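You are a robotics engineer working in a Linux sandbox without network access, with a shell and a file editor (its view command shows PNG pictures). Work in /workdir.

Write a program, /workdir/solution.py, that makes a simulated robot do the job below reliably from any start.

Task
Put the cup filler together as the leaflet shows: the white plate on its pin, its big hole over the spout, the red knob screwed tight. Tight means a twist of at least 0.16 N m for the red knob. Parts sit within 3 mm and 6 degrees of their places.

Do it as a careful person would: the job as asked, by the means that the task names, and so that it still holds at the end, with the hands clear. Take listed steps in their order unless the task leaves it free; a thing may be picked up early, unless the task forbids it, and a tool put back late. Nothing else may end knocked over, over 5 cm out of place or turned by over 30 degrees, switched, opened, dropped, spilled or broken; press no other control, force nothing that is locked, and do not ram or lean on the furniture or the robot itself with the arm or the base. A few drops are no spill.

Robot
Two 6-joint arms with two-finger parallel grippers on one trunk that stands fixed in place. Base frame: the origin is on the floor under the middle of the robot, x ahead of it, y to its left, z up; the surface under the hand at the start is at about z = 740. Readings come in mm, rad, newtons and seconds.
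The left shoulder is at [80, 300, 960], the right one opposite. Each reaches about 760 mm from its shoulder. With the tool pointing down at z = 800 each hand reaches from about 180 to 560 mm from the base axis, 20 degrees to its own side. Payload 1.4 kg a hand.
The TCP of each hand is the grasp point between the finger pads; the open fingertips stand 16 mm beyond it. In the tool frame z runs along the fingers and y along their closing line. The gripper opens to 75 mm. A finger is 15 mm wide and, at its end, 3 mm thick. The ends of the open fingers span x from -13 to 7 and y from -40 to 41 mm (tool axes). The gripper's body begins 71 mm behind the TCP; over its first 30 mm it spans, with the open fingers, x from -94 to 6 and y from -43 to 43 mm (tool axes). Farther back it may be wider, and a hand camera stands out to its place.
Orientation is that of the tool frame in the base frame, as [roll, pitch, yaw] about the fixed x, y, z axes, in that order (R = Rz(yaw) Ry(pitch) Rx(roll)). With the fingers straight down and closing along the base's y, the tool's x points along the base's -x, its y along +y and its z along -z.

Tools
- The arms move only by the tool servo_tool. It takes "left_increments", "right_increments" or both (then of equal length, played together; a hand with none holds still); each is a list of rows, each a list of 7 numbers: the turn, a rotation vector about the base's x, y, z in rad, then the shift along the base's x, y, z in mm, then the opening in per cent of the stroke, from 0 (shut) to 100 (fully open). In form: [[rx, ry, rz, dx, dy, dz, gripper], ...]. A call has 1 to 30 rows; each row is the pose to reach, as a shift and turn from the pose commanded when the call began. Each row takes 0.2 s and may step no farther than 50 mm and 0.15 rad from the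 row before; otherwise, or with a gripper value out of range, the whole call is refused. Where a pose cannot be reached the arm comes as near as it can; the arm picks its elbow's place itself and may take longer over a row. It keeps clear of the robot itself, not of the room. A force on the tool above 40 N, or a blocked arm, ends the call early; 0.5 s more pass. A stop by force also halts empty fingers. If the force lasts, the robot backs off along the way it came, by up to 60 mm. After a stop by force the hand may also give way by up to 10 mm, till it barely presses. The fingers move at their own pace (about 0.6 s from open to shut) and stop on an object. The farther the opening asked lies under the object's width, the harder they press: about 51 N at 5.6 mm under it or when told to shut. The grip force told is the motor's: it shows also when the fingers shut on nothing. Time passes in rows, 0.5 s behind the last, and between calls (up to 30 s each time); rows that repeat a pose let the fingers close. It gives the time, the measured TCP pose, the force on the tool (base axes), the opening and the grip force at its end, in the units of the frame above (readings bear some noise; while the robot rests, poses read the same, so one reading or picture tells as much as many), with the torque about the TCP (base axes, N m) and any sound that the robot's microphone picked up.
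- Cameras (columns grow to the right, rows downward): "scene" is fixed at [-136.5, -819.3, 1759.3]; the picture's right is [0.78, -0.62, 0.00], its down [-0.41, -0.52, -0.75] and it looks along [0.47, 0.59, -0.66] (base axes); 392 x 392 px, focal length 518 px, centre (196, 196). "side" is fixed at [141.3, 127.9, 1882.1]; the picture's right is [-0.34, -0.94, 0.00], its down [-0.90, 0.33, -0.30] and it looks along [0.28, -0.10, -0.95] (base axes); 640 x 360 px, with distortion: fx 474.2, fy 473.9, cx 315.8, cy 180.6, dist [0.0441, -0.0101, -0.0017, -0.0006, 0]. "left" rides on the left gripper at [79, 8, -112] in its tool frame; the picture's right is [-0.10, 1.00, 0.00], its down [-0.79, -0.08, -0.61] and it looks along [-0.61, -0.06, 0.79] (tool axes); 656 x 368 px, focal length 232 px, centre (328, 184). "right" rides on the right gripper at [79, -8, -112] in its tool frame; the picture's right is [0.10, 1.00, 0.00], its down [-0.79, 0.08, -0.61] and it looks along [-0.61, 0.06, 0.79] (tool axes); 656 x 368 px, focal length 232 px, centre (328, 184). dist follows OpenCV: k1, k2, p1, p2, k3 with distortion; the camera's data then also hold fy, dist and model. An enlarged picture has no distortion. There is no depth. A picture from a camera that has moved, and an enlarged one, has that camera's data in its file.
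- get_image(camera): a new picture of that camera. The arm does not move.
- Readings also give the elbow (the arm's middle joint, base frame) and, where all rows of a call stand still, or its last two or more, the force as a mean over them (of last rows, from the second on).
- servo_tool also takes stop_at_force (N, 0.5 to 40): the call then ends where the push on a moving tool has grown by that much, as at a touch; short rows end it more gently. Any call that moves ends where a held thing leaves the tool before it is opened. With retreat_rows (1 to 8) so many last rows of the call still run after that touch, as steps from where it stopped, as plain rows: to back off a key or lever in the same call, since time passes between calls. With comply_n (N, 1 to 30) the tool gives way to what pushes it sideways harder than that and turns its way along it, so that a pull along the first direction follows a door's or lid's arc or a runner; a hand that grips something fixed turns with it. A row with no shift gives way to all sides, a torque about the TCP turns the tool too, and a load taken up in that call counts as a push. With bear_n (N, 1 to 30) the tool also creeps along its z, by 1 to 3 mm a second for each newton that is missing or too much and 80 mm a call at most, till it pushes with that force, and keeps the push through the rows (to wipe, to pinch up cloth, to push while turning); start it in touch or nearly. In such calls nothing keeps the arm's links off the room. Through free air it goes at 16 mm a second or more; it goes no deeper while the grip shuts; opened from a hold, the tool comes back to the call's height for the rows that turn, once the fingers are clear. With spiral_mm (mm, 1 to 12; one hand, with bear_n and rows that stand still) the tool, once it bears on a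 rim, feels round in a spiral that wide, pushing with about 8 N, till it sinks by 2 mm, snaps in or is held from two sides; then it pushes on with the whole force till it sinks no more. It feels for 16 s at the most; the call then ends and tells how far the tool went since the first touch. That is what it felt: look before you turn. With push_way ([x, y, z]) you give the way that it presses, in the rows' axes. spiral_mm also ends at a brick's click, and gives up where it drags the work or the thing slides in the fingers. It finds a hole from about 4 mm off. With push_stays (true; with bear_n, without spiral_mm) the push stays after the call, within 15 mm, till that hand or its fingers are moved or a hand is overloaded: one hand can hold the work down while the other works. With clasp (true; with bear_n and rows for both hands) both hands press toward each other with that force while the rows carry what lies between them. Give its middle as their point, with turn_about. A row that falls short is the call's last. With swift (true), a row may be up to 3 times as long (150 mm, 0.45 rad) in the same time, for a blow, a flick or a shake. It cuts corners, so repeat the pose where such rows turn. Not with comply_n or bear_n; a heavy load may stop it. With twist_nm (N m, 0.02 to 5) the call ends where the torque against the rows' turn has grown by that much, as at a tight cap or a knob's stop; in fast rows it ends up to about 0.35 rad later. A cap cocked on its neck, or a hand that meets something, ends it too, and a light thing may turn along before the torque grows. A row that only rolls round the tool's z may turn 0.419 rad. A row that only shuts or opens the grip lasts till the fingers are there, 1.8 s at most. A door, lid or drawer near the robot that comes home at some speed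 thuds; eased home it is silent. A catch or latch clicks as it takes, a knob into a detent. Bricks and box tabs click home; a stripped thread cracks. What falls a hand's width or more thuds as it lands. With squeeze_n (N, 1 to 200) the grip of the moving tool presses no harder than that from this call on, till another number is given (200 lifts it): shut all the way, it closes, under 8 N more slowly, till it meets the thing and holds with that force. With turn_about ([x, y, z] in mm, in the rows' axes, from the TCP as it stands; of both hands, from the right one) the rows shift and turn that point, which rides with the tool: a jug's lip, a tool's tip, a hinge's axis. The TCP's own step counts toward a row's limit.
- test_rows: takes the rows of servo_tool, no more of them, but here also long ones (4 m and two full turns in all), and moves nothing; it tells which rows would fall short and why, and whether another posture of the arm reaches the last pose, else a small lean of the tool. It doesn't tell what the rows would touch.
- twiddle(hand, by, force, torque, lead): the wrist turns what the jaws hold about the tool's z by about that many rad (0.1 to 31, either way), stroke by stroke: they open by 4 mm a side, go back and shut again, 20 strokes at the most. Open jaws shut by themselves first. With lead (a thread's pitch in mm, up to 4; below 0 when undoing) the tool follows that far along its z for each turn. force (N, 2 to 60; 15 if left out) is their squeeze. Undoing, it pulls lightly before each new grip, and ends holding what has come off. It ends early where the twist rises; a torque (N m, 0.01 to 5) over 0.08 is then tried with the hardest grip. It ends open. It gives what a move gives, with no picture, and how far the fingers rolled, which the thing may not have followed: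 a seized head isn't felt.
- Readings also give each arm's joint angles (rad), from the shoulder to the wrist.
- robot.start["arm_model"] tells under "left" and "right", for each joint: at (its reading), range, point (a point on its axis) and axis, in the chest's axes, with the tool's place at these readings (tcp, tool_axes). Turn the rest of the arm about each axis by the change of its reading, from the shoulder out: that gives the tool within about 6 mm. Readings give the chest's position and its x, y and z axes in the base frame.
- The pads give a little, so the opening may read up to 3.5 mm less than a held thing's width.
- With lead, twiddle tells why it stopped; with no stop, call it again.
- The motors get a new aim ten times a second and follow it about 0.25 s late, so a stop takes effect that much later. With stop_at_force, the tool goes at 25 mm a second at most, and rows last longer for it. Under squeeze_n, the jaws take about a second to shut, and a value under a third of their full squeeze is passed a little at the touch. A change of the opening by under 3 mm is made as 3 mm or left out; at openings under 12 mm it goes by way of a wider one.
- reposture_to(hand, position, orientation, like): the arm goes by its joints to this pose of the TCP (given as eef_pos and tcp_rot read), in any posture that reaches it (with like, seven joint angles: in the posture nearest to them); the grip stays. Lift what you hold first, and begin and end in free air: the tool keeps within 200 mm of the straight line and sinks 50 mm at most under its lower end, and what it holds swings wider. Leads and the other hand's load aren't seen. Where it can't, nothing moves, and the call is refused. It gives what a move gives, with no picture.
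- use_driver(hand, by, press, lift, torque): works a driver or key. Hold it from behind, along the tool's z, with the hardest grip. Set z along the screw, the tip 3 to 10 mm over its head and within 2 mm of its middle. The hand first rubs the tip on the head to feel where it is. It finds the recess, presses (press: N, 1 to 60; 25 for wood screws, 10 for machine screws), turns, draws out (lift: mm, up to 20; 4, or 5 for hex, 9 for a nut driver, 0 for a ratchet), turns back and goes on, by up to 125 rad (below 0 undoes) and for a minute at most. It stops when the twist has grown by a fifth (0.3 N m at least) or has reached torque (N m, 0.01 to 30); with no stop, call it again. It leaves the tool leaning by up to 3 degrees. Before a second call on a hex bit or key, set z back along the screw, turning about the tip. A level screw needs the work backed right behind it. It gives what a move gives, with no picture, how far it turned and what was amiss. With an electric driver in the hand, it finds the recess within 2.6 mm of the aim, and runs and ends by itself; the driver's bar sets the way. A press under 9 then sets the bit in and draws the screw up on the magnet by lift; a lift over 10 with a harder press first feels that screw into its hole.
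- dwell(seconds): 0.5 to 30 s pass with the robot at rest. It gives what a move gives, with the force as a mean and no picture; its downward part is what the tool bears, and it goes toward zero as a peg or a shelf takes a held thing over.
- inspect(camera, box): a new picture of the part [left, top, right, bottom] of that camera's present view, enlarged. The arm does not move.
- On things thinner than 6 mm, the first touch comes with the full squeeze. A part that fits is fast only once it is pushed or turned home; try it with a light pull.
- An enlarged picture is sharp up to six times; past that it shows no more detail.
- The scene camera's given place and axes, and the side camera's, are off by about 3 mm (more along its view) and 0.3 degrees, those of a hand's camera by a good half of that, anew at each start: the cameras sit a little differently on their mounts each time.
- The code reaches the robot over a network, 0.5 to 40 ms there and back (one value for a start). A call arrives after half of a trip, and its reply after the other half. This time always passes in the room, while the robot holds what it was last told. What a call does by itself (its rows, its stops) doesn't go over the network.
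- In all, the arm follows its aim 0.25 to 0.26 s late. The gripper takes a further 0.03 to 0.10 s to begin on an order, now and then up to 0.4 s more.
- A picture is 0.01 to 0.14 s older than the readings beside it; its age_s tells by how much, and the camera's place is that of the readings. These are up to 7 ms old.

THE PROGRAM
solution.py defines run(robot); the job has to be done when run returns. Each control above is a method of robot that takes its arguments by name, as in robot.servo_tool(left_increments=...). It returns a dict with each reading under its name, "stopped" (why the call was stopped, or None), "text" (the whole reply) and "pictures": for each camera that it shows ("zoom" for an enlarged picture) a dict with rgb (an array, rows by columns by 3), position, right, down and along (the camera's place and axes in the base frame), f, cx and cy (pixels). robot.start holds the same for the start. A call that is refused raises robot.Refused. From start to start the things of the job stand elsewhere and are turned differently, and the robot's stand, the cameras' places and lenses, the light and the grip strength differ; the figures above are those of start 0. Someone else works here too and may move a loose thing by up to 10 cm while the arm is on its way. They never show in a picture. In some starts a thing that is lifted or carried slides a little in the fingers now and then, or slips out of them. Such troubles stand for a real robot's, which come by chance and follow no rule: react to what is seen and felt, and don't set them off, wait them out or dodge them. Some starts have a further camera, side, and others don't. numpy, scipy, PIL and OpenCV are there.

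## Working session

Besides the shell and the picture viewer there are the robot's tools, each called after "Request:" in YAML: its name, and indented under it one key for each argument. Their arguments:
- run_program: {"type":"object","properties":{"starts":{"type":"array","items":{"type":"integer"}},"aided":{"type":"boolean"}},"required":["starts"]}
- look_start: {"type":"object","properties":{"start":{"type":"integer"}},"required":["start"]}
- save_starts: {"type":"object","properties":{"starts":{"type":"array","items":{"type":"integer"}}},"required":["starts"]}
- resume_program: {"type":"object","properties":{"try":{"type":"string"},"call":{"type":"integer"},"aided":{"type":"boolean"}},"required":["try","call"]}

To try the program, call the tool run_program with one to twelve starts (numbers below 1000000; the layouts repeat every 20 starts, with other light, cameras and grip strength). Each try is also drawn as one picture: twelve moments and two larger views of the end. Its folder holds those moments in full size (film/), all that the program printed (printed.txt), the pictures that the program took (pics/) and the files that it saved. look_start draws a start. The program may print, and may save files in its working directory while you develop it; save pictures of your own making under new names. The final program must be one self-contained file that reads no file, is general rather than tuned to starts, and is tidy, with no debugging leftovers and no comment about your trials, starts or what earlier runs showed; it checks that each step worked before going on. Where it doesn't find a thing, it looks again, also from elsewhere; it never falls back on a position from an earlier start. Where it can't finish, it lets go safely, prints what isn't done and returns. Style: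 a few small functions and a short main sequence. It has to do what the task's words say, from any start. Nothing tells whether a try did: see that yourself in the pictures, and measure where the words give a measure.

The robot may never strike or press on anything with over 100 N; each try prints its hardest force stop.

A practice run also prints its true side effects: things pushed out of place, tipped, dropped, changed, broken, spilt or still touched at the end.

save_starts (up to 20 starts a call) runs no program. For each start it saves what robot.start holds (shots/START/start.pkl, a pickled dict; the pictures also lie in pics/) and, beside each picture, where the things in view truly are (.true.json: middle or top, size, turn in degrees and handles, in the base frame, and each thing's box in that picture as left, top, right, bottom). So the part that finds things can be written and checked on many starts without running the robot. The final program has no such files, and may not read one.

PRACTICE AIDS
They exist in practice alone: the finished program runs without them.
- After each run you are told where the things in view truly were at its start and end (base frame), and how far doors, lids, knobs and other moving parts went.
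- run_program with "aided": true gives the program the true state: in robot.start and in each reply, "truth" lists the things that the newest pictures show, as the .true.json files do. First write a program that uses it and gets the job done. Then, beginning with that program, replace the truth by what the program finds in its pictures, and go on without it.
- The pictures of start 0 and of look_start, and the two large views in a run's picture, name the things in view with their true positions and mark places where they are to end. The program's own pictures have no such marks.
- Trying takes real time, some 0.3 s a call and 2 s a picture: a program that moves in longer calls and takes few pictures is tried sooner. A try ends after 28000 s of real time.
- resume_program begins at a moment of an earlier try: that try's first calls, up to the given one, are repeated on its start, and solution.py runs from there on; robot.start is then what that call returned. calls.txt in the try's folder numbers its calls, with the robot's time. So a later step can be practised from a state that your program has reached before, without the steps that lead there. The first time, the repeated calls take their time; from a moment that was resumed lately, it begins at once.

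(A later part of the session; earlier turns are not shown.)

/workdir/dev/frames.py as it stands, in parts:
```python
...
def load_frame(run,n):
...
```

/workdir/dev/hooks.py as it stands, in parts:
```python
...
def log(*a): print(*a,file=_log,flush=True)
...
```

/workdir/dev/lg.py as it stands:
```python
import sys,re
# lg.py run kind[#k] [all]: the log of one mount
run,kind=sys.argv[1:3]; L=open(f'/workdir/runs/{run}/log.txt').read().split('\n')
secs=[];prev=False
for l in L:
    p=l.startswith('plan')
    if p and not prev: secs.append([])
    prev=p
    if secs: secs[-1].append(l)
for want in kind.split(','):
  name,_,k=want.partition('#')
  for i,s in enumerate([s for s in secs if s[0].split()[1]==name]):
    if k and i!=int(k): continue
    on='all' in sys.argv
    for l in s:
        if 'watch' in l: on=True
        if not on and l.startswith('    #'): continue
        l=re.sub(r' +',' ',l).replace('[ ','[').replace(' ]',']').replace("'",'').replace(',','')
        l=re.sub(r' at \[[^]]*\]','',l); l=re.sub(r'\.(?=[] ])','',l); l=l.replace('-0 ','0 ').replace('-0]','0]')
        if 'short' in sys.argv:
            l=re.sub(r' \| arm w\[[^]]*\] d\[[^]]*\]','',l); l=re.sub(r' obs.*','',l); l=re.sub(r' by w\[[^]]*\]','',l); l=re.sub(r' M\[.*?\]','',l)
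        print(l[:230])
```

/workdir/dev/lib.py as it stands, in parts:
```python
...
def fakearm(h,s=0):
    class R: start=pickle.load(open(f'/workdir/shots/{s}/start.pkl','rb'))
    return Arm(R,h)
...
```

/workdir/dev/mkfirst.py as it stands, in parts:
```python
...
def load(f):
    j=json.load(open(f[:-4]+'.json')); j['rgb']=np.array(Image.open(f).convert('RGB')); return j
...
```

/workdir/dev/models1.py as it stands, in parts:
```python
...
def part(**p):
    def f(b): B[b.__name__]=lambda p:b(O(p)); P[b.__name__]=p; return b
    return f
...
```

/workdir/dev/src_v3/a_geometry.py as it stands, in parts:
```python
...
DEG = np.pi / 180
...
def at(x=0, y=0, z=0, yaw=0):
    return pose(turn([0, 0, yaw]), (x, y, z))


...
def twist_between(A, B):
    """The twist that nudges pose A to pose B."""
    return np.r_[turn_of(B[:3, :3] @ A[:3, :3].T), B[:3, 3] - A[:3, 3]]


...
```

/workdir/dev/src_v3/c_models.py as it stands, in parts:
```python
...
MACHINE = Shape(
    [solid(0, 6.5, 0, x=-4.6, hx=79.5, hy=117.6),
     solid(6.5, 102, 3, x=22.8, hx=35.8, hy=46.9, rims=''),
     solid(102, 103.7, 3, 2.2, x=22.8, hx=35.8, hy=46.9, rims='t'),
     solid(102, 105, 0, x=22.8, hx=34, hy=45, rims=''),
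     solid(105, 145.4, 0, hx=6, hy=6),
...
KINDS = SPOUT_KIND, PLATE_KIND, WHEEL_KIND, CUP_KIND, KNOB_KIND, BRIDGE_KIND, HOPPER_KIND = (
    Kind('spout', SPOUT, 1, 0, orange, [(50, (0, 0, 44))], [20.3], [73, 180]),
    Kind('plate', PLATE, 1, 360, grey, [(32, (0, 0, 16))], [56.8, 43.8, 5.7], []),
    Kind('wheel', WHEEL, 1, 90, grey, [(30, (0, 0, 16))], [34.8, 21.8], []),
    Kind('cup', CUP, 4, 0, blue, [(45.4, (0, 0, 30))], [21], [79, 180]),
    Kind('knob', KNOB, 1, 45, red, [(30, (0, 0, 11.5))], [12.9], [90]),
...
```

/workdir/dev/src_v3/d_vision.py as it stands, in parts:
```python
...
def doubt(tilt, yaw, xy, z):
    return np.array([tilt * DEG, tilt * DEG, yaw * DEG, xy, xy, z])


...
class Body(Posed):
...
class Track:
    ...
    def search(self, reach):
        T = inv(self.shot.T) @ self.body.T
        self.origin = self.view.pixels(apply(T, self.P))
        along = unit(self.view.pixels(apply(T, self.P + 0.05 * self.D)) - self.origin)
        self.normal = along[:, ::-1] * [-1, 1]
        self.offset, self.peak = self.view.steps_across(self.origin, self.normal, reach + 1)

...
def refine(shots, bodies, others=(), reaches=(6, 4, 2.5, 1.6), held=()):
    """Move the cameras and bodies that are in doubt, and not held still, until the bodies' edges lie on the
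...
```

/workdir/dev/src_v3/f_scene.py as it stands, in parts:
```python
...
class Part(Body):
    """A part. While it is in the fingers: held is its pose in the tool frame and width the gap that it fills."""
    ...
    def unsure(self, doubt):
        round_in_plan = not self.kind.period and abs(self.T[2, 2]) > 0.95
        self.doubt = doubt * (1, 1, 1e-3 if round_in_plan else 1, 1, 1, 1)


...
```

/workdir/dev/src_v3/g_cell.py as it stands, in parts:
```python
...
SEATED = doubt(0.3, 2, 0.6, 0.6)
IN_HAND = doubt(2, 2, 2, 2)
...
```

View /workdir/runs/027_start125/v052.jpg

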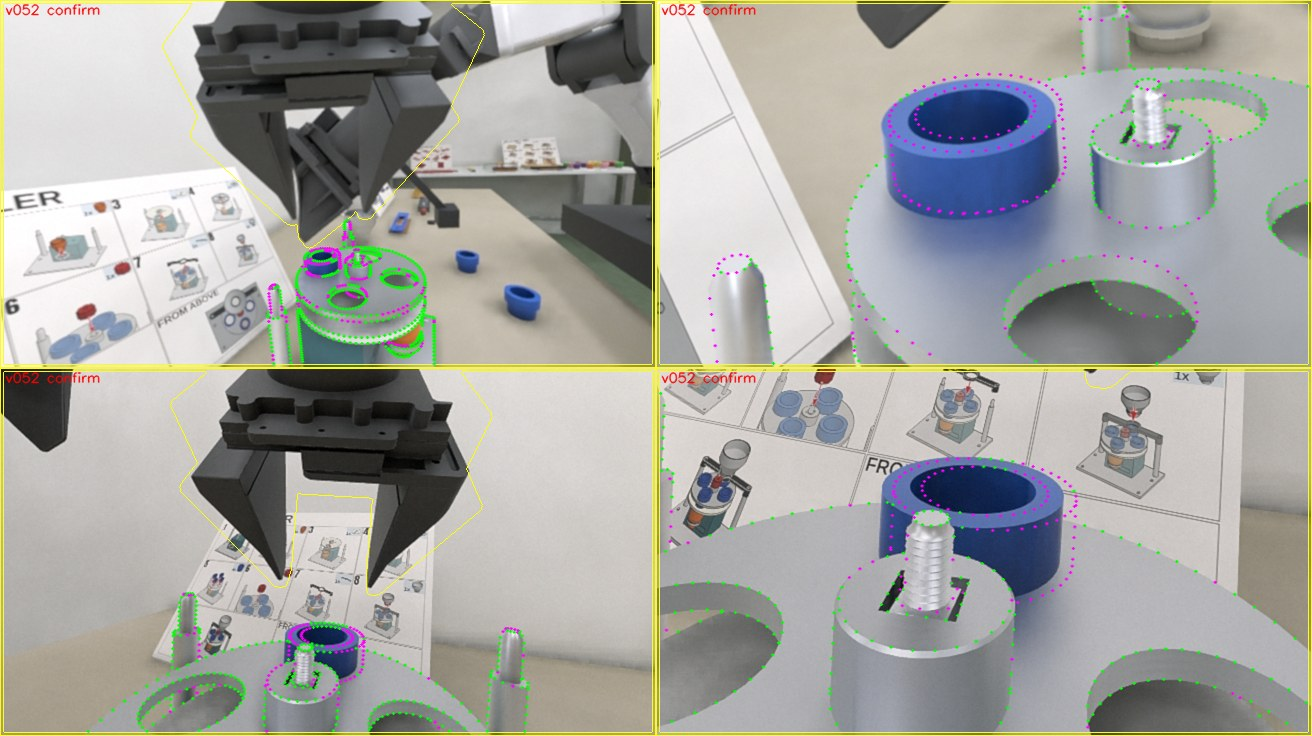

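```bash
cd /workdir && export OMP_NUM_THREADS=1 OPENBLAS_NUM_THREADS=1 && cat dev/lib.py | head -40; python3 - <<'E'
import pickle,numpy as np
np.set_printoptions(precision=2,suppress=True)
def yaw(T): return np.degrees(np.arctan2(T[1,0]-T[0,1],T[0,0]+T[1,1]))
for n in list(range(30,38))+list(range(44,54))+[57,58]:
    try: d=pickle.load(open(f'runs/027_start125/v{n:03d}.pkl','rb'))
    except Exception as e: print(n,e); continue
    M=[T for k,T in d['bodies'] if k=='machine']
    if not M: continue
    print(n,d['tag'],[(k,(np.linalg.inv(M[0])@T)[:3,3].round(1).tolist(),round(yaw(np.linalg.inv(M[0])@T),1)) for k,T in d['bodies'] if k in('wheel','cup')], round(yaw(M[0]),1))
E
```

```text
import glob,pickle,json,time,sys
for f in sorted(glob.glob('/workdir/src/[a-z]_*.py')): exec(compile(open(f).read(),f,'exec'))
from PIL import Image
np.set_printoptions(precision=2,suppress=True,linewidth=170)
def overlay(shot,view,bodies,others=(),scale=1,text=''):
    im=cv2.resize(view.rgb,None,fx=scale,fy=scale,interpolation=cv2.INTER_CUBIC)
    c,_=cv2.findContours((~view.free).astype(np.uint8),cv2.RETR_LIST,cv2.CHAIN_APPROX_SIMPLE)
    cv2.polylines(im,[(k*scale).astype(np.int32) for k in c],True,(255,255,0),1)
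    for b in bodies:
        t=Track(b,shot,view,[*bodies,*others])
        if not len(t.P): continue
        t.search(2); g,w,_,_=t.misfit(1.6)
        for p,k in zip(t.origin,w): cv2.circle(im,tuple(((p+.5)*scale*8-4).astype(int)),8,(0,255,0) if k>.3 else(255,0,255),-1,cv2.LINE_AA,3)
    cv2.putText(im,text,(5,14),0,.45,(255,0,0),1,cv2.LINE_AA)
    return im
def grid(ims,out='/workdir/pics/m.png',n=3):
    h=max(i.shape[0] for i in ims);w=max(i.shape[1] for i in ims)
    W=np.zeros((h*((len(ims)+n-1)//n),w*n,3),np.uint8)
    for i,m in enumerate(ims): W[i//n*h:i//n*h+m.shape[0],i%n*w:i%n*w+m.shape[1]]=m
    Image.fromarray(W).save(out)
def readpose(o,h): return pose(Rotation.from_euler('xyz',o[h+'_tcp_rot']).as_matrix(),o[h+'_eef_pos'])
def mkview(rgb,f,c): return View(dict(rgb=rgb,f=f,cx=c[0]+.5,cy=c[1]+.5,right=[1,0,0],down=[0,1,0],along=[0,0,1],position=[0,0,0]))
def fakearm(h,s=0):
    class R: start=pickle.load(open(f'/workdir/shots/{s}/start.pkl','rb'))
    return Arm(R,h)
def fakecell(run,tag):
    d=pickle.load(open(f'/workdir/runs/{run}/snap_{tag}.pkl','rb'))
    class R: start=dict(pickle.load(open('/workdir/shots/0/start.pkl','rb')),arm_model=d['model'])
    R.test_rows=lambda **k:dict(text='')
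    cell=Cell(R)
    for a,s,m in zip(cell.arms,d['arms'],d['mounts']): a.__dict__.update(s); a.mount=m; a.take(R.start)
    cell.machine=Body(MACHINE,d['machine']) if d['machine'] is not None else None
    for L,ps in((cell.mounted,d['mounted']),(cell.loose,d['loose'])):
        for n,T,an,do,he in ps:
            p=Part(next(k for k in KINDS if k.name==n),T); p.anchor,p.doubt,p.held=an,do,he; L.append(p)
    return cell
def load_survey(f):
    d=pickle.load(open(f,'rb')); shots=[]
    for T,rgb,free,fo,c,db,m in d['shots']:
        v=mkview(rgb,fo,c); v.free=np.unpackbits(free)[:rgb.shape[0]*rgb.shape[1]].reshape(rgb.shape[:2])>0
31 watch [('wheel', [-3.9, 0.4, 167.5], np.float64(92.5))] -3.3
32 watch [('wheel', [0.4, 0.6, 166.8], np.float64(90.0))] -3.3
33 watch [('wheel', [-0.0, 0.3, 165.4], np.float64(89.9))] -3.3
34 watch [('wheel', [-0.4, -0.1, 154.9], np.float64(89.9))] -3.3
35 watch [('wheel', [0.1, 0.2, 143.4], np.float64(89.9))] -3.3
36 watch [('wheel', [0.3, -0.0, 127.5], np.float64(90.0))] -3.3
37 confirm [('wheel', [-0.0, 0.0, 127.0], np.float64(90.0))] -3.3
44 watch [('wheel', [0.3, -0.0, 126.9], np.float64(90.0)), ('cup', [48.4, 0.1, 149.1], np.float64(52.8))] -3.3
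45 watch [('wheel', [0.3, -0.0, 126.9], np.float64(90.0)), ('cup', [47.8, -0.5, 136.7], np.float64(52.6))] -3.3
46 watch [('wheel', [0.2, -0.0, 126.9], np.float64(89.9)), ('cup', [47.9, -0.1, 123.2], np.float64(52.2))] -3.3
47 watch [('wheel', [0.2, 0.1, 127.0], np.float64(90.0)), ('cup', [47.1, -2.5, 113.4], np.float64(52.2))] -3.3
48 watch [('wheel', [0.1, 0.3, 126.8], np.float64(90.8)), ('cup', [46.9, -1.9, 112.1], np.float64(52.4))] -3.3
49 watch [('wheel', [0.1, 0.4, 126.8], np.float64(91.0)), ('cup', [47.1, -0.9, 112.5], np.float64(52.4))] -3.3
50 watch [('wheel', [0.0, 0.4, 126.9], np.float64(91.7)), ('cup', [49.7, 2.3, 114.1], np.float64(52.5))] -3.3
51 watch [('wheel', [-0.1, 0.2, 126.9], np.float64(93.1)), ('cup', [48.5, 3.4, 112.2], np.float64(52.8))] -3.3
52 confirm [('wheel', [-0.1, 0.2, 126.9], np.float64(93.1)), ('cup', [48.0, 0.0, 112.0], np.float64(52.5))] -3.3
53 confirm [('wheel', [-0.1, 0.2, 126.9], np.float64(93.1)), ('cup', [48.0, 0.0, 112.0], np.float64(52.5))] -3.3
57 watch [('wheel', [-0.1, 0.0, 126.9], np.float64(93.3)), ('cup', [48.5, 1.2, 148.8], np.float64(-3.7))] -3.3
58 watch [('wheel', [-0.2, 0.1, 127.1], np.float64(93.0)), ('cup', [56.6, 4.8, 148.6], np.float64(-5.0))] -3.3
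```

View /workdir/runs/027_start125/v047.jpg

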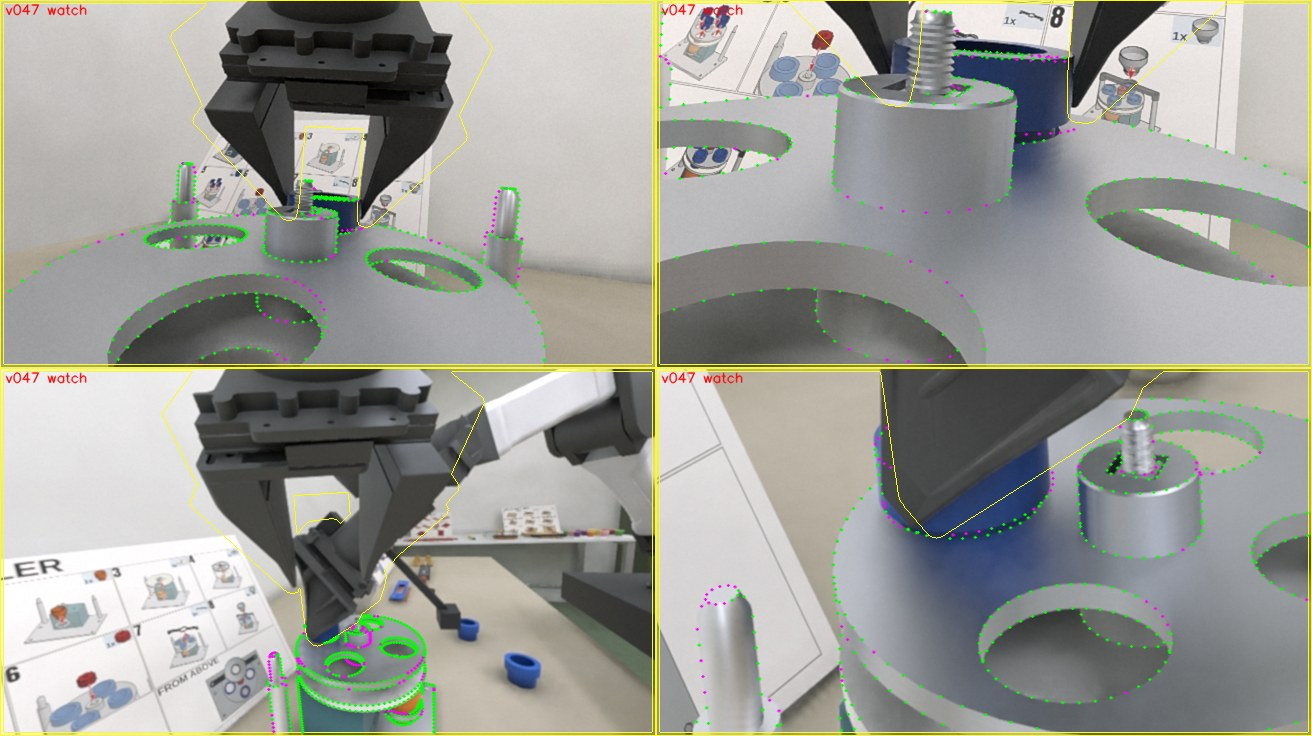

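```bash
cd /workdir && python3 dev/lg.py 027_start121 knob short 2>/dev/null | grep -v "^ #" | head -40; grep -n "twist_nm" runs/027_start121/log.txt | sed -E 's/ +/ /g' | cut -c1-200 | sed -n '1,48p' | sed -E 's/.*(#[0-9]+).*F(\[[^]]*\]) M(\[[^]]*\]) gap ([0-9.]+).*/\1 \2 \3 \4/' | paste - - | cut -c1-170
```

```text
plan knob seat [323.7 302.7 740] tilt 0 cost 66 left w 30 take h35 l40 place h14 l40 [520.2 59.1 888.9] tilt 0 4.3s 1 tests
 relook v074 True 0.81/232 part w[0 0 -1.1] d[-3.1 0.8 0] arm w[-0.5 -0.4 0] d[0 0 -0.3]
 relook v075 True 0.78/228 part w[0 0 -0.7] d[-0.3 -1.2 0] arm w[0.1 -0.1 0] d[0 0 0.4]
 relook v076 True 0.79/208 part w[0 0 0.9] d[-0.3 1.3 0] arm w[-0.1 0.1 0] d[0 0 0.3]
DROP knob 411 [466.1 124.9 914]
TROUBLE knob 411 the knob is not in the fingers
survey 9s [520.2 59.1] [(bridge 460.0 475.0 0.87) (hopper 684.0 -349.0 0.73) (knob 344.0 149.0 0.88)]
SNAP s437 437
SNAP 438 438
plan knob seat [344.3 148.5 740] tilt 0 cost 74 left w 30 take h17 l45 place h14 l45 [520.2 59.1 888.9] tilt 0 4.1s 1 tests
 relook v077 True 0.77/216 part w[0 0 -5.4] d[-0.6 -2.1 0] arm w[-0.2 -0.1 0] d[0 0 1.1]
 relook v078 True 0.76/210 part w[0 0 0.2] d[0.1 0.3 0] arm w[-0.1 0.1 0] d[0 0 0.5]
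 relook v079 True 0.69/176 part w[0 0 1.7] d[-1.6 -0.7 0] arm w[0.1 0 0] d[0 0 0]
 watch v080 m0.78/157 cams [0.82 0.86] OFF w[-0.1 -0.2 -8.2] d[0.2 -1.3 29.8] slip w[-0.3 -0.3 -0.8] d[0.5 -0.2 -0.1]
 watch v081 m0.69/155 cams [0.81 0.87] OFF w[-0.1 0.1 -8.3] d[0.5 -0.4 16.8] slip w[0.1 0.1 -0.5] d[-0.4 -0.1 0.1]
 watch v082 m0.69/149 cams [0.81 0.87] OFF w[0 0.2 -8] d[0 0.3 6.4] slip w[0 0 -0.4] d[0 0 0]
 watch v083 m0.76/255 cams [0.84 0.82] OFF w[0.4 0.1 -7.5] d[-0.2 0.5 6.5] slip w[0.1 -0.1 -0.4] d[1.5 1.2 0.7]
 watch v084 m0.79/288 cams [0.85 0.84] OFF w[-0.1 0.4 -4.9] d[0.1 0 -0.1] slip w[-0.2 0.4 2.6] d[-0.1 0.2 -4.9]
 watch v085 m0.74/262 cams [0.83 0.82] OFF w[-0.2 -0.7 -6.1] d[0.1 0.6 0.9] slip w[-0.2 -0.7 -1] d[0.3 0.6 1.1]
 watch v086 m0.76/253 cams [0.85 0.82] OFF w[0.1 -0.4 -3.2] d[-0.1 0.6 1.6] slip w[0.1 -0.4 2.8] d[-0.1 0.8 1.6]
 watch v087 m0.72/264 cams [0.84 0.82] OFF w[-0.7 -0.6 -3.6] d[0.2 0.4 1.3] slip w[-0.6 -0.6 -0.2] d[0.1 0.6 1.3]
 watch v088 m0.76/260 cams [0.84 0.82] OFF w[-0.1 -0.7 -2.8] d[-0.1 0.6 0.4] slip w[-0.2 -0.7 0.8] d[0 0.5 0.5]
 watch v089 m0.75/248 cams [0.85 0.82] OFF w[-0.3 -1 0.2] d[-0.1 0.5 2.1] slip w[-0.3 -1 2.7] d[-0.1 0.5 1.8]
 watch v090 m0.74/235 cams [0.83 0.82] OFF w[-0.1 0 4.7] d[-0.2 0.5 0.9] slip w[-0.2 0 4.8] d[-0.2 0.9 1]
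TROUBLE knob 680 the knob does not get tight
survey 17s [520.2 59.1] [(bridge 459.0 474.0 0.89) (hopper 685.0 -349.0 0.76)]
SNAP s730 730
SNAP 731 731
TROUBLE knob 733 no knob is found within reach
survey 17s [520.2 59.1] [(bridge 459.0 474.0 0.89) (hopper 685.0 -351.0 0.72)]
SNAP s781 781
SNAP 782 782
TROUBLE knob 784 no knob is found within reach
survey 18s [520.2 59.1] [(bridge 459.0 474.0 0.89) (hopper 683.0 -349.0 0.74)]
SNAP s832 832
SNAP 833 833
TROUBLE knob 835 no knob is found within reach
survey 18s [520.2 59.1] [(bridge 459.0 474.0 0.9) (hopper 684.0 -349.0 0.82)]
SNAP s883 883
SNAP 884 884
#469 [-2.5, 1.7, -0.7] [-0.01, 0.02, -0.01] 30.8	#477 [-2.5, -0.1, -1.3] [0.04, 0.02, 0.01] 31.1
#481 [-2.9, 1.1, 0.3] [0.0, -0.04, -0.01] 31.1	#485 [-2.8, 0.3, -0.5] [0.0, -0.08, 0.01] 31.1
#489 [-5.2, 1.3, 0.1] [0.03, -0.04, 0.05] 31.1	#493 [-3.2, -0.1, 0.1] [0.0, -0.03, 0.01] 31.1
#497 [-4.1, 1.0, 0.3] [-0.02, -0.02, 0.03] 31.1	#505 [-3.7, 0.0, 1.2] [-0.01, -0.03, 0.0] 31.1
#509 [-2.8, 0.0, -0.9] [-0.04, -0.01, 0.04] 31.1	#513 [-3.4, -0.5, -0.4] [0.01, -0.03, 0.02] 31.1
#517 [-3.1, -0.8, -1.0] [0.03, -0.02, 0.04] 31.1	#521 [-3.1, -0.4, -0.4] [0.02, 0.01, 0.03] 31.1
#525 [-4.0, 0.0, -0.7] [0.0, 0.0, -0.02] 31.1	#533 [2.3, -2.4, 0.9] [0.03, 0.01, 0.02] 31.1
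#537 [-2.9, -0.7, -1.1] [-0.02, -0.06, -0.01] 31.1	#541 [-3.1, -0.3, -0.5] [-0.01, -0.07, 0.02] 31.1
#545 [-2.9, 1.3, -0.2] [-0.03, -0.03, -0.01] 31.1	#549 [-4.0, 0.9, -0.1] [0.01, -0.04, -0.01] 31.3
#553 [-2.7, 0.1, -0.7] [0.02, -0.07, 0.03] 30.8	#561 [-2.7, 0.4, -0.3] [0.05, -0.02, 0.04] 31.1
#565 [-3.2, -0.2, 0.3] [0.0, -0.04, 0.0] 31.1	#569 [2.8, -1.3, 0.8] [0.04, 0.07, -0.01] 31.1
#573 [-2.6, 0.8, -0.6] [0.02, -0.02, 0.03] 31.1	#577 [-2.0, -0.3, -0.3] [0.04, -0.01, 0.01] 31.1
#581 [-3.1, -0.8, 0.7] [0.04, -0.04, 0.02] 31.1	#589 [-3.1, 0.3, -0.7] [0.03, -0.04, 0.01] 31.1
#593 [3.6, -2.2, 1.0] [0.0, 0.06, 0.01] 31.1	#597 [-3.4, -0.7, -0.4] [-0.01, -0.05, 0.03] 31.1
#601 [-2.7, -0.7, -0.2] [0.01, -0.04, 0.0] 31.1	#605 [-1.2, 0.9, 0.6] [0.03, -0.05, 0.02] 31.1
#609 [-3.3, 0.3, -0.5] [0.02, -0.01, 0.03] 31.1	#617 [-3.1, -0.3, -0.8] [-0.04, -0.03, 0.01] 31.1
#621 [-1.9, -0.2, -0.3] [0.01, 0.0, 0.02] 30.8	#625 [-3.2, -0.2, -0.2] [0.0, -0.01, 0.02] 31.1
#629 [-3.1, 0.3, -1.0] [-0.08, -0.03, 0.02] 30.8	#633 [-2.1, -0.8, -0.5] [-0.03, -0.04, 0.0] 30.8
#637 [-3.0, -0.3, -0.3] [0.01, -0.03, 0.01] 31.1	#645 [-2.7, -0.8, -0.6] [-0.01, -0.03, 0.06] 30.8
#649 [-2.7, 0.3, -1.1] [0.0, -0.02, 0.02] 30.5	#653 [-2.4, -0.5, 0.3] [0.02, -0.02, 0.0] 30.5
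#657 [-2.2, 0.4, -1.3] [0.0, -0.05, 0.04] 30.5	#661 [-3.4, -0.8, -0.2] [0.03, -0.03, 0.03] 30.2
#665 [-0.1, -1.1, 0.5] [0.04, 0.01, 0.02] 30.2	#673 [-3.7, 1.1, -0.6] [-0.01, -0.04, 0.03] 30.2
#677 [-2.2, 0.2, -0.9] [-0.02, -0.03, -0.01] 29.7	
```

```bash
cd /workdir && python3 - <<'E'
from PIL import Image
import numpy as np,glob
ims=[np.array(Image.open(f'runs/027_start121/v{n:03d}.jpg'))[:368,656:] for n in (74,75,77,78)]
Image.fromarray(np.vstack([np.hstack(ims[:2]),np.hstack(ims[2:])])).save('pics/m.png')
E
ls runs/027_start121/pics | head -5; ls runs/027_start121/pics | wc -l; grep -n "inspect" runs/027_start121/calls.txt | sed -n '1,3p'
```

```text
000_left.json
000_left.png
000_right.json
000_right.png
000_scene.json
858
30:30 70.5 s inspect
33:33 72.3 s inspect
36:36 74.1 s inspect
```

View /workdir/pics/m.png

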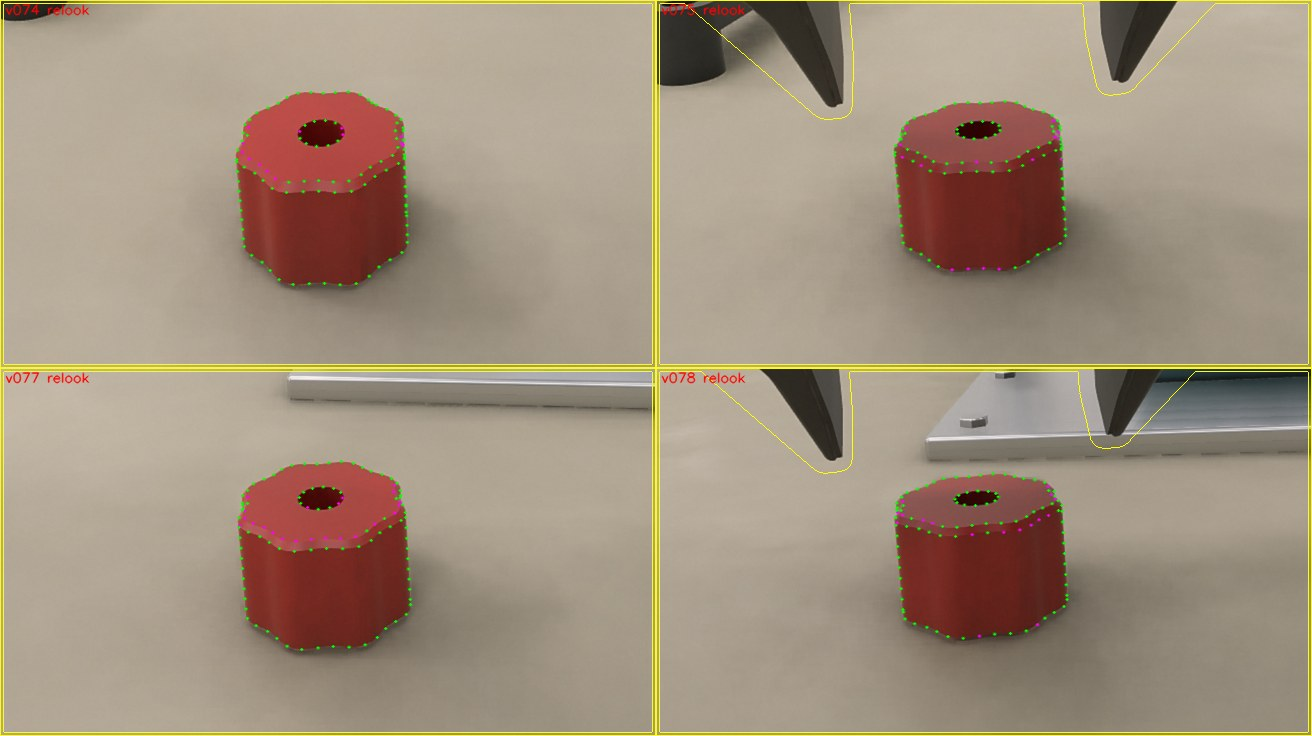

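```bash
cd /workdir && for r in 016 017 018 019 020 021 022 023; do for d in runs/${r}_*; do [ -f $d/log.txt ] && grep -H "^TROUBLE" $d/log.txt | head -2 | sed 's/runs.//; s/.log.txt:TROUBLE//' ; done; done 2>/dev/null; ls runs | sed 's/_.*//' | uniq -c | tr '\n' ' '
```

```text
016_start1 hopper 277 no hopper is found within reach
016_start1 hopper 301 no hopper is found within reach
018_start11 plate 82 the plate is not in the fingers
018_start12 plate 87 the plate is no longer where it was
018_start16 spout 28 the spout is no longer where it was
018_start8 wheel 160 the wheel is not in the fingers
018_start8 wheel 193 the wheel is no longer where it was
020_start44 bridge 603 the bridge is not in the fingers
020_start45 plate 67 the plate is no longer where it was
021_start104 hopper 657 the hopper is no longer where it was
021_start107 cup 351 the cup is no longer where it was
021_start109 plate 67 the plate is no longer where it was
021_start110 cup 446 the cup is not in the fingers
021_start110 cup 496 no cup is found within reach
021_start111 plate 91 the plate is not in the fingers
022_start103 plate 82 the plate is not in the fingers
022_start103 plate 133 no plate is found within reach
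022_start120 spout 38 the spout is not in the fingers
022_start120 spout 89 no spout is found within reach
022_start121 bridge 694 the bridge is not in the fingers
022_start121 bridge 789 the bridge has not stayed on its seat
022_start122 cup 385 the cup is no longer where it was
022_start122 knob 483 the knob is not in the fingers
022_start124 spout 28 the spout is no longer where it was
022_start124 wheel 194 the wheel is not in the fingers
022_start125 knob 494 the knob is not in the fingers
022_start125 bridge 706 the bridge is no longer where it was
022_start126 wheel 191 the wheel is no longer where it was
022_start126 hopper 722 the hopper is not in the fingers
022_start127 spout 38 the spout is not in the fingers
022_start127 plate 123 the plate is not in the fingers
022_start128 spout 38 the spout is not in the fingers
022_start128 spout 89 no spout is found within reach
022_start129 plate 82 the plate is not in the fingers
022_start129 wheel 217 the wheel is not in the fingers
022_start132 wheel 151 the wheel is not in the fingers
022_start132 wheel 202 no wheel is found within reach
022_start133 cup 341 the cup is not in the fingers
022_start133 cup 456 the cup is not in the fingers
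023_start110 bridge 687 the bridge is not in the fingers
023_start112 cup 216 the cup is not in the fingers
023_start112 knob 502 the knob is no longer where it was
023_start114 plate 80 the plate is not in the fingers
023_start115 cup 229 the cup is not in the fingers
023_start115 cup 270 the cup is not in the fingers
      1 002       1 003       1 004       2 005       6 006       1 007       2 008       2 009       2 010       1 011       6 012       1 013       1 014       1 015       1 016       1 017      10 018       1 019      12 020      12 021      12 022       6 023       1 024       8 025       1 026       8 027 
```

```bash
cd /workdir && python3 dev/lg.py 023_start116 knob short 2>/dev/null | grep -v "^ #" | head -20; ls runs | grep 023; python3 dev/st.py 020; python3 dev/st.py 021; python3 dev/st.py 023
```

```text
plan knob seat [425.5 303 740] tilt 0 cost 55 left w 30 take h-3 l35 place h17 l35 [547.9 32.6 888.9] tilt 0 2.1s
 relook v087 True 0.83/222 part w[0 0 -0.1] d[-0.6 4.3 0] arm w[-0.4 0 0] d[0 0 -0.1]
 relook v088 True 0.85/214 part w[0 0 0.1] d[0.1 0.3 0] arm w[-0.1 -0.1 0] d[0 0 0.3]
 relook v089 True 0.86/210 part w[0 0 -0.1] d[-0.2 -1.2 0] arm w[0 0 0] d[0 0 0.2]
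 watch v090 m0.76/202 cams [0.90 0.84] OFF w[0.2 -0.1 -7.8] d[-2.1 0.6 30.3] slip w[0.1 0.1 0] d[-1.1 1.9 0.3]
 watch v091 m0.76/205 cams [0.89 0.84] OFF w[-0.1 0.2 -8] d[-0.1 0.3 16.4] slip w[0 0 -0.5] d[-0.2 -0.1 0.1]
 watch v092 m0.80/205 cams [0.90 0.84] OFF w[-0.2 0.1 -7.7] d[-0.4 -0.2 7.8] slip w[0 0.1 0.3] d[0 0.1 0]
 watch v093 m0.83/233 cams [0.90 0.84] OFF w[0 0.3 -6.4] d[-0.1 0 7.5] slip w[-0.1 0.2 0.3] d[0 -1 0.2]
 watch v094 m0.80/241 cams [0.90 0.84] OFF w[0.1 0.1 -2.5] d[-0.1 0.1 5.6] slip w[0 0.1 4.4] d[-0.1 0.3 0.4]
 watch v095 m0.77/236 cams [0.91 0.84] OFF w[0 0.2 -1.4] d[0 0.1 3.7] slip w[0 0.2 1.2] d[0.1 0.2 0.3]
 watch v096 m0.73/229 cams [0.90 0.84] OFF w[0 0.1 12.6] d[0 0.2 1.9] slip w[0.1 0 14.6] d[0 0.6 0.1]
 watch v097 m0.76/162 cams [0.88 0.86] OFF w[0.1 0.1 -7.8] d[-0.4 0 0.2] slip w[0 0.1 3.4] d[-0.3 -0.5 0.2]
 watch v098 m0.76/183 cams [0.88 0.86] OFF w[0 0.1 -7.5] d[-0.2 0.1 0.1] slip w[0 -0.1 0.5] d[-0.6 -0.4 0.4]
 confirm v099 True m0.78/474 cams [0.87 0.85]
SNAP 606 606
023_start110
023_start112
023_start113
023_start114
023_start115
023_start116
start19 sp7|pl13|wh15|cu6 [mate] [mate] [mate]|cu8|cu8|cu5|kn10|br9|ho8~0°6
start20 sp5|pl14|wh5|cu8 [mate] [mate]|cu7|cu5|cu8|kn10 c0.47|br6|ho6
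start22 sp5~0°14|pl14|wh10|cu4|cu8|cu7|cu5|kn13|br9~5°3|ho7~3°13
start23 sp6|pl9|wh10|cu4 [mate]|cu4 [mate] [mate] [mate] [mate]|cu9|cu6|kn9|br8|ho7
start26 sp7|pl11|wh11|cu4|cu9|cu8|cu4|kn13|br7|ho8
start30 sp4|pl18|wh14|cu6|cu6|cu6|cu8|kn12 [stop #646]|br5|ho7~2°13
start41 sp8|pl13|wh10|cu7|cu8|cu5|cu5|kn13|br8|ho6
start44 sp6|pl11|wh10|cu4 [mate]|cu8|cu6|cu5|kn12|br0 [stop #603] !603 in the fingers!|br6|ho5~1°8
start45 sp4|pl0 !67 where it was!|pl17|wh6|cu8|cu5|cu8|cu6|kn12 c0.47|br8|ho13 m0.45
start47 sp4~1°14|pl16|wh11|cu9|cu8|cu8|cu8|kn13|br5|ho8
start51 sp5|pl17|wh18|cu6|cu8|cu6|cu4|kn11|br8|ho6
start68 sp6|pl10|wh13|cu5|cu11|cu4|cu8|kn13 c0.42|br8|ho5~1°8
start100 sp12|pl10|wh11|cu7 [mate] [mate]|cu7|cu6|cu10|kn10|br8|ho7
start101 sp7|pl9|wh14|cu8|cu7|cu5|cu7|kn11|br6|ho7
start102 sp6|pl10|wh10|cu8|cu6|cu11|cu7|kn10|br4|ho5~2°8
start103 
start104 sp5|pl15|wh8|cu4 [mate]|cu8|cu4|cu6|kn12|br7|ho0 !657 where it was!|ho8
start105 sp4|pl13|wh11|cu7|cu4|cu4|cu4|kn10|br6|ho7~0°10
start106 sp13|pl16|wh5|cu8 [mate] [mate]|cu7|cu8|cu6|kn13|br5|ho9
start107 sp5|pl9|wh8|cu6|cu9|cu4|cu0 !351 where it was!|cu5|kn13|br8|ho8~1°9
start108 sp9|pl15|wh11|cu7|cu7|cu5|cu8|kn13|br5|ho8~3°11
start109 sp4|pl0 !67 where it was!|pl12|wh8|cu7|cu6|cu6|cu9|kn10 m0.49|br7|ho9
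start110 sp13|pl12|wh12|cu6|cu7|cu8|cu0 [stop #446] !446 in the fingers!|?0 !496 found within reach!|?0 !544 found within reach!|?0 !592 found within reach!|?0 !640 found within reach!|?0 !688 found within reach!
start111 sp6|pl0 [stop #91] !91 in the fingers!|pl14|wh10|cu6|cu8|cu8|cu6|kn11|br6|ho8~2°9
start110 sp8|pl15|wh9|cu7|cu10|cu10|cu7|kn10|br0 [stop #687] !687 in the fingers!|br6|ho8~2°9
start112 sp6|pl6|wh12|cu0 !216 in the fingers!|cu12|cu8|cu8|cu8|kn0 !502 where it was!|kn9|br5|ho5
start113 sp5|pl14|wh9|cu4 [mate]|cu5 [mate] [mate] [mate]|cu8|cu7|kn12|br7|ho6
start114 sp5|pl0 [stop #80] !80 in the fingers!|pl13|wh14|cu5|cu9|cu4|cu6|kn9|br4|ho9
start115 sp8|pl10|wh8|cu0 !229 in the fingers!|cu0 !270 in the fingers!|cu0 !311 in the fingers!|cu0 !352 in the fingers!|cu0 !393 in the fingers! [mate] [mate] [mate] [mate] [mate] [mate] [mate] [mate] [mate] [mate] [mate] [mate] [mate] [mate] [mate] [mate] [mate] [mate] [mate] [mate]|cu0 !473 in the fingers!|cu0 !514 in the fingers!|cu0 !555 in the fingers!
start116 sp4|pl12|wh10|cu7|cu11|cu8|cu5|kn9|br6|ho10
```

```bash
cd /workdir && sed -n 40,80p dev/lib.py; ls runs/027_start125/pics | sed -n '7,16p'; sed -n 1,12p runs/027_start125/calls.txt; grep -l "v%03d\|v{n" dev/*.py; python3 - <<'E'
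import glob,re,numpy as np
num=lambda s:np.array([float(x) for x in s.split()])
for d in sorted(glob.glob('/workdir/runs/0[12][0-9]_*'),key=str):
    if d.split('/')[-1]<'018': continue
    kind=None
    for l in open(d+'/log.txt'):
        if l.startswith('plan'): kind=l.split()[1]
        if l.startswith('  watch') and kind!='knob':
            m=re.search(r'slip w\[(.*?)\] d\[(.*?)\]',l); o=re.search(r'OFF w\[(.*?)\] d\[(.*?)\]',l)
            if num(o[2])[2]<20 and (np.linalg.norm(num(m[1])[:2])>2.5 or np.linalg.norm(num(m[2]))>2.5): print(d.split('/')[-1],kind,l.split()[1:3],num(o[2]),num(m[1]),num(m[2]))
E
```

```text
        v=mkview(rgb,fo,c); v.free=np.unpackbits(free)[:rgb.shape[0]*rgb.shape[1]].reshape(rgb.shape[:2])>0
        s=Shot([v],T,db,(-79,0,112)); s.match=m; shots.append(s)
    return d,shots,fakecell(f.split('/')[-2],f.split('survey_')[-1][:-4])
def crop(shot,p,r=70,out=240,im=None):
    v=shot.views[0]; Q=apply(inv(shot.T),p); uv=v.pixels(Q); h=v.f*r/Q[2]; k=1 if im is None else im.shape[0]/368; im=v.rgb if im is None else im
    s=out/2/h/k; M=np.array([[-s,0,out/2+s*(uv[0]+.5)*k],[0,-s,out/2+s*(uv[1]+.5)*k]]); return cv2.warpAffine(im,M,(out,out),flags=cv2.INTER_CUBIC)
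def nearest_shots(shots,p,n=2):
    ok=[s for s in shots if (Q:=apply(inv(s.T),p))[2]>50 and s.views[0].free[s.views[0].index(s.views[0].pixels(Q))]]
    return sorted(ok,key=lambda s:apply(inv(s.T),p)[2])[:n]
def surveys(pat='022'): return sorted(glob.glob(f'/workdir/runs/{pat}_*/survey_*.pkl'),key=lambda f:(f.split('/')[-2],int(f.split('_s')[-1][:-4])))
000_side.json
000_side.png
002_left.json
002_left.png
006_right.json
006_right.png
010_left.json
010_left.png
014_right.json
014_right.png
1 3.6 s servo_tool
2 3.6 s get_image
3 8.4 s servo_tool
4 12.0 s servo_tool
5 12.0 s get_image
6 16.5 s servo_tool
7 20.1 s servo_tool
8 20.1 s get_image
9 26.5 s servo_tool
10 30.1 s servo_tool
11 30.1 s get_image
12 36.4 s servo_tool
dev/frames.py
018_start15 hopper ['v107', 'm0.54/844'] [-1.4 -0.2  0.4] [-0.2  1.8  0. ] [-2.9 -1.1  1.3]
020_start22 hopper ['v115', 'm0.52/841'] [ 9.   5.3 15. ] [ 0.6 -1.9 -0. ] [ 1.9  1.8 -1.9]
020_start22 hopper ['v116', 'm0.66/884'] [ 2.5  0.5 19.6] [ 2.2 -1.6 -0. ] [ 9.3  7.9 -4. ]
020_start45 hopper ['v120', 'm0.64/936'] [-1.  -0.3 11.1] [ 1.1 -1.5 -0. ] [ 2.5  1.8 -1.3]
020_start45 hopper ['v122', 'm0.64/924'] [ 0.1 -0.4 11.4] [ 0.3 -2.  -0. ] [ 3.   1.4 -1.5]
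020_start45 hopper ['v128', 'm0.52/846'] [-3.1 -0.6  3.3] [-1.1  1.7 -0. ] [-3.5 -1.9  1.6]
022_start125 cup ['v053', 'm0.51/166'] [-2.1 -0.8  2.3] [-1.1  5.8  0. ] [-3.1 -0.4 -1.1]
022_start133 wheel ['v041', 'm0.80/1347'] [ 0.3  0.3 19. ] [-0.1  0.1  0.9] [-0.1 -0.1 -4.9]Traceback (most recent call last):
  File "<stdin>", line 6, in <module>
FileNotFoundError: [Errno 2] No such file or directory: '/workdir/runs/024_start0/log.txt'
```

```bash
cd /workdir && export OMP_NUM_THREADS=1 OPENBLAS_NUM_THREADS=1 && cat dev/frames.py | head -30
```

```text
from lib import *
import functools
@functools.cache
def picfiles(run):
    calls=[int(l.split()[0]) for l in open(f'/workdir/runs/{run}/calls.txt') if l.split()[-1] in('get_image','inspect')]
    files=sorted((f for f in glob.glob(f'/workdir/runs/{run}/pics/*.png') if '/000_' not in f),key=lambda f:int(f.split('/')[-1].split('_')[0]))
    if len(calls)>len(files): calls=calls[-len(files):]; calls=[c-calls[0]+1 for c in calls]
    return dict(zip(calls,files))
def load_frame(run,n):
    d=pickle.load(open(f'/workdir/runs/{run}/v{n:03d}.pkl','rb')); shots=[]
    for T,vs in d['shots']:
        views=[]
        for k,((hand,call),f,c,free) in enumerate(vs):
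            rgb=np.array(Image.open(picfiles(run)[call]).convert('RGB'))
            v=mkview(rgb,f,c); v.free=np.unpackbits(free)[:rgb.shape[0]*rgb.shape[1]].reshape(rgb.shape[:2])>0; views.append(v)
        shots.append(Shot(views,T))
    return d,shots
```

```bash
cd /workdir && export OMP_NUM_THREADS=1 OPENBLAS_NUM_THREADS=1 && cat > dev/t30.py <<'E'
from frames import *
def K(n): return next(k for k in KINDS if k.name==n)
arm=fakearm('right')
for run,n0,ns in (('027_start125',46,(47,48,49)),('022_start125',52,(53,)),('018_start15',106,(107,)),('020_start45',119,(120,121,122)),('020_start45',127,(128,))):
    d0,_=load_frame(run,n0); held=inv(d0['shots'][0][0])@d0['bodies'][-1][1]
    for n in ns:
        d,shots=load_frame(run,n)
        built=[Body(MACHINE,T) if k=='machine' else Part(K(k),T) for k,T in d['bodies'][:-1]]
        for b in built[1:]: b.unsure(SEATED)
        for s in shots: s.doubt=doubt(1,1,4,4); s.lever=at(-79,0,112)
        k,T=d['bodies'][-1]; part=Part(K(k),T); part.unsure(IN_HAND); own=shots[0]; cam=own.T
        out=[]
        for start in (T,cam@held):
            own.T,part.T=cam,start; part.carrier=own
            refine(shots,built+[part],(),(7,4,2.5,1.6,1.2))
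            e=twist_between(own.T@held,part.T); out.append(f'm{part.match:.2f}/{part.seen} w{e[:2]/DEG} d{e[3:]}')
        print(run,n,k,*out,sep=' | ')
E
cd dev && python3 t30.py
```

```text
027_start125 | 47 | cup | m0.53/137 w[-1.24  3.91] d[-1.43 -2.98 -1.86] | m0.72/142 w[-0.15 -0.06] d[-0.03 -0.11 -0.02]
027_start125 | 48 | cup | m0.55/137 w[-1.79  5.59] d[-3.05 -3.17 -1.41] | m0.73/139 w[0.08 0.16] d[-0.21  0.02 -0.  ]
027_start125 | 49 | cup | m0.58/141 w[-2.07  5.47] d[-3.05 -2.5  -1.53] | m0.73/132 w[-0.01  0.26] d[-0.31 -0.02 -0.01]
022_start125 | 53 | cup | m0.49/166 w[-0.6   5.77] d[-3.3  -0.89 -1.12] | m0.71/165 w[ 0.04 -0.02] d[-0.    0.01  0.01]
018_start15 | 107 | hopper | m0.62/698 w[-0.32  1.8 ] d[-2.94 -1.22  1.28] | m0.82/703 w[0.03 0.02] d[-0.05  0.07 -0.01]
020_start45 | 120 | hopper | m0.72/781 w[ 1.07 -1.52] d[ 2.51  1.78 -1.34] | m0.53/779 w[0.7  0.49] d[-0.67  0.31  0.08]
020_start45 | 121 | hopper | m0.52/760 w[0.78 0.42] d[-0.49  0.43  0.14] | m0.52/763 w[0.74 0.4 ] d[-0.5   0.37  0.12]
020_start45 | 122 | hopper | m0.73/772 w[ 1.09 -1.56] d[ 2.56  1.85 -1.39] | m0.53/771 w[0.78 0.52] d[-0.93  0.37  0.16]
020_start45 | 128 | hopper | m0.61/700 w[-1.13  1.7 ] d[-3.52 -1.92  1.6 ] | m0.77/702 w[-0.01 -0.01] d[-0.14 -0.05  0.02]
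```

```bash
cd /workdir && cat dev/ed.py; python3 - <<'E'
import glob,re,os,numpy as np
top=[]
for d in sorted(glob.glob('/workdir/runs/0[12][0-9]_*')):
    if d.split('/')[-1]<'018' or not os.path.exists(d+'/log.txt'): continue
    kind=None;last=None
    for l in open(d+'/log.txt'):
        if l.startswith('plan'): kind=l.split()[1]
        if l.startswith('    #'): last=l
        if l.startswith('  watch'):
            F=np.array(eval(re.search(r'F(\[.*?\])',last)[1])); top.append((round(float(np.linalg.norm(F)),1),d.split('/')[-1],kind,l.split()[1]))
top.sort(reverse=True); print(len(top),np.percentile([t[0] for t in top],[50,90,99])); print([t for t in top if t[1]!='027_start125'][:14])
E
```

```text
def sub(f,a,b,n=1):
    f='/workdir/'+f; s=open(f).read(); assert a in s,(f,a); assert n==0 or s.count(a)==n,(f,a,s.count(a)); open(f,'w').write(s.replace(a,b))
def between(f,a,b,new):
    f='/workdir/'+f; s=open(f).read(); i=s.index(a); j=s.index(b,i) if b else len(s); open(f,'w').write(s[:i]+new+s[j:])
4739 [ 2.8    5.2   21.162]
[(10.8, '020_start26', 'knob', 'v094'), (10.2, '018_start15', 'wheel', 'v029'), (10.1, '021_start111', 'knob', 'v102'), (9.8, '027_start127', 'bridge', 'v117'), (9.8, '027_start118', 'wheel', 'v036'), (9.7, '020_start44', 'wheel', 'v033'), (9.4, '027_start123', 'wheel', 'v040'), (9.4, '020_start45', 'knob', 'v096'), (9.4, '018_start18', 'hopper', 'v121'), (9.2, '020_start51', 'bridge', 'v115'), (9.1, '021_start110', 'cup', 'v064'), (9.1, '018_start9', 'wheel', 'v032'), (9.0, '022_start121', 'wheel', 'v029'), (9.0, '020_start19', 'hopper', 'v126')]
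```

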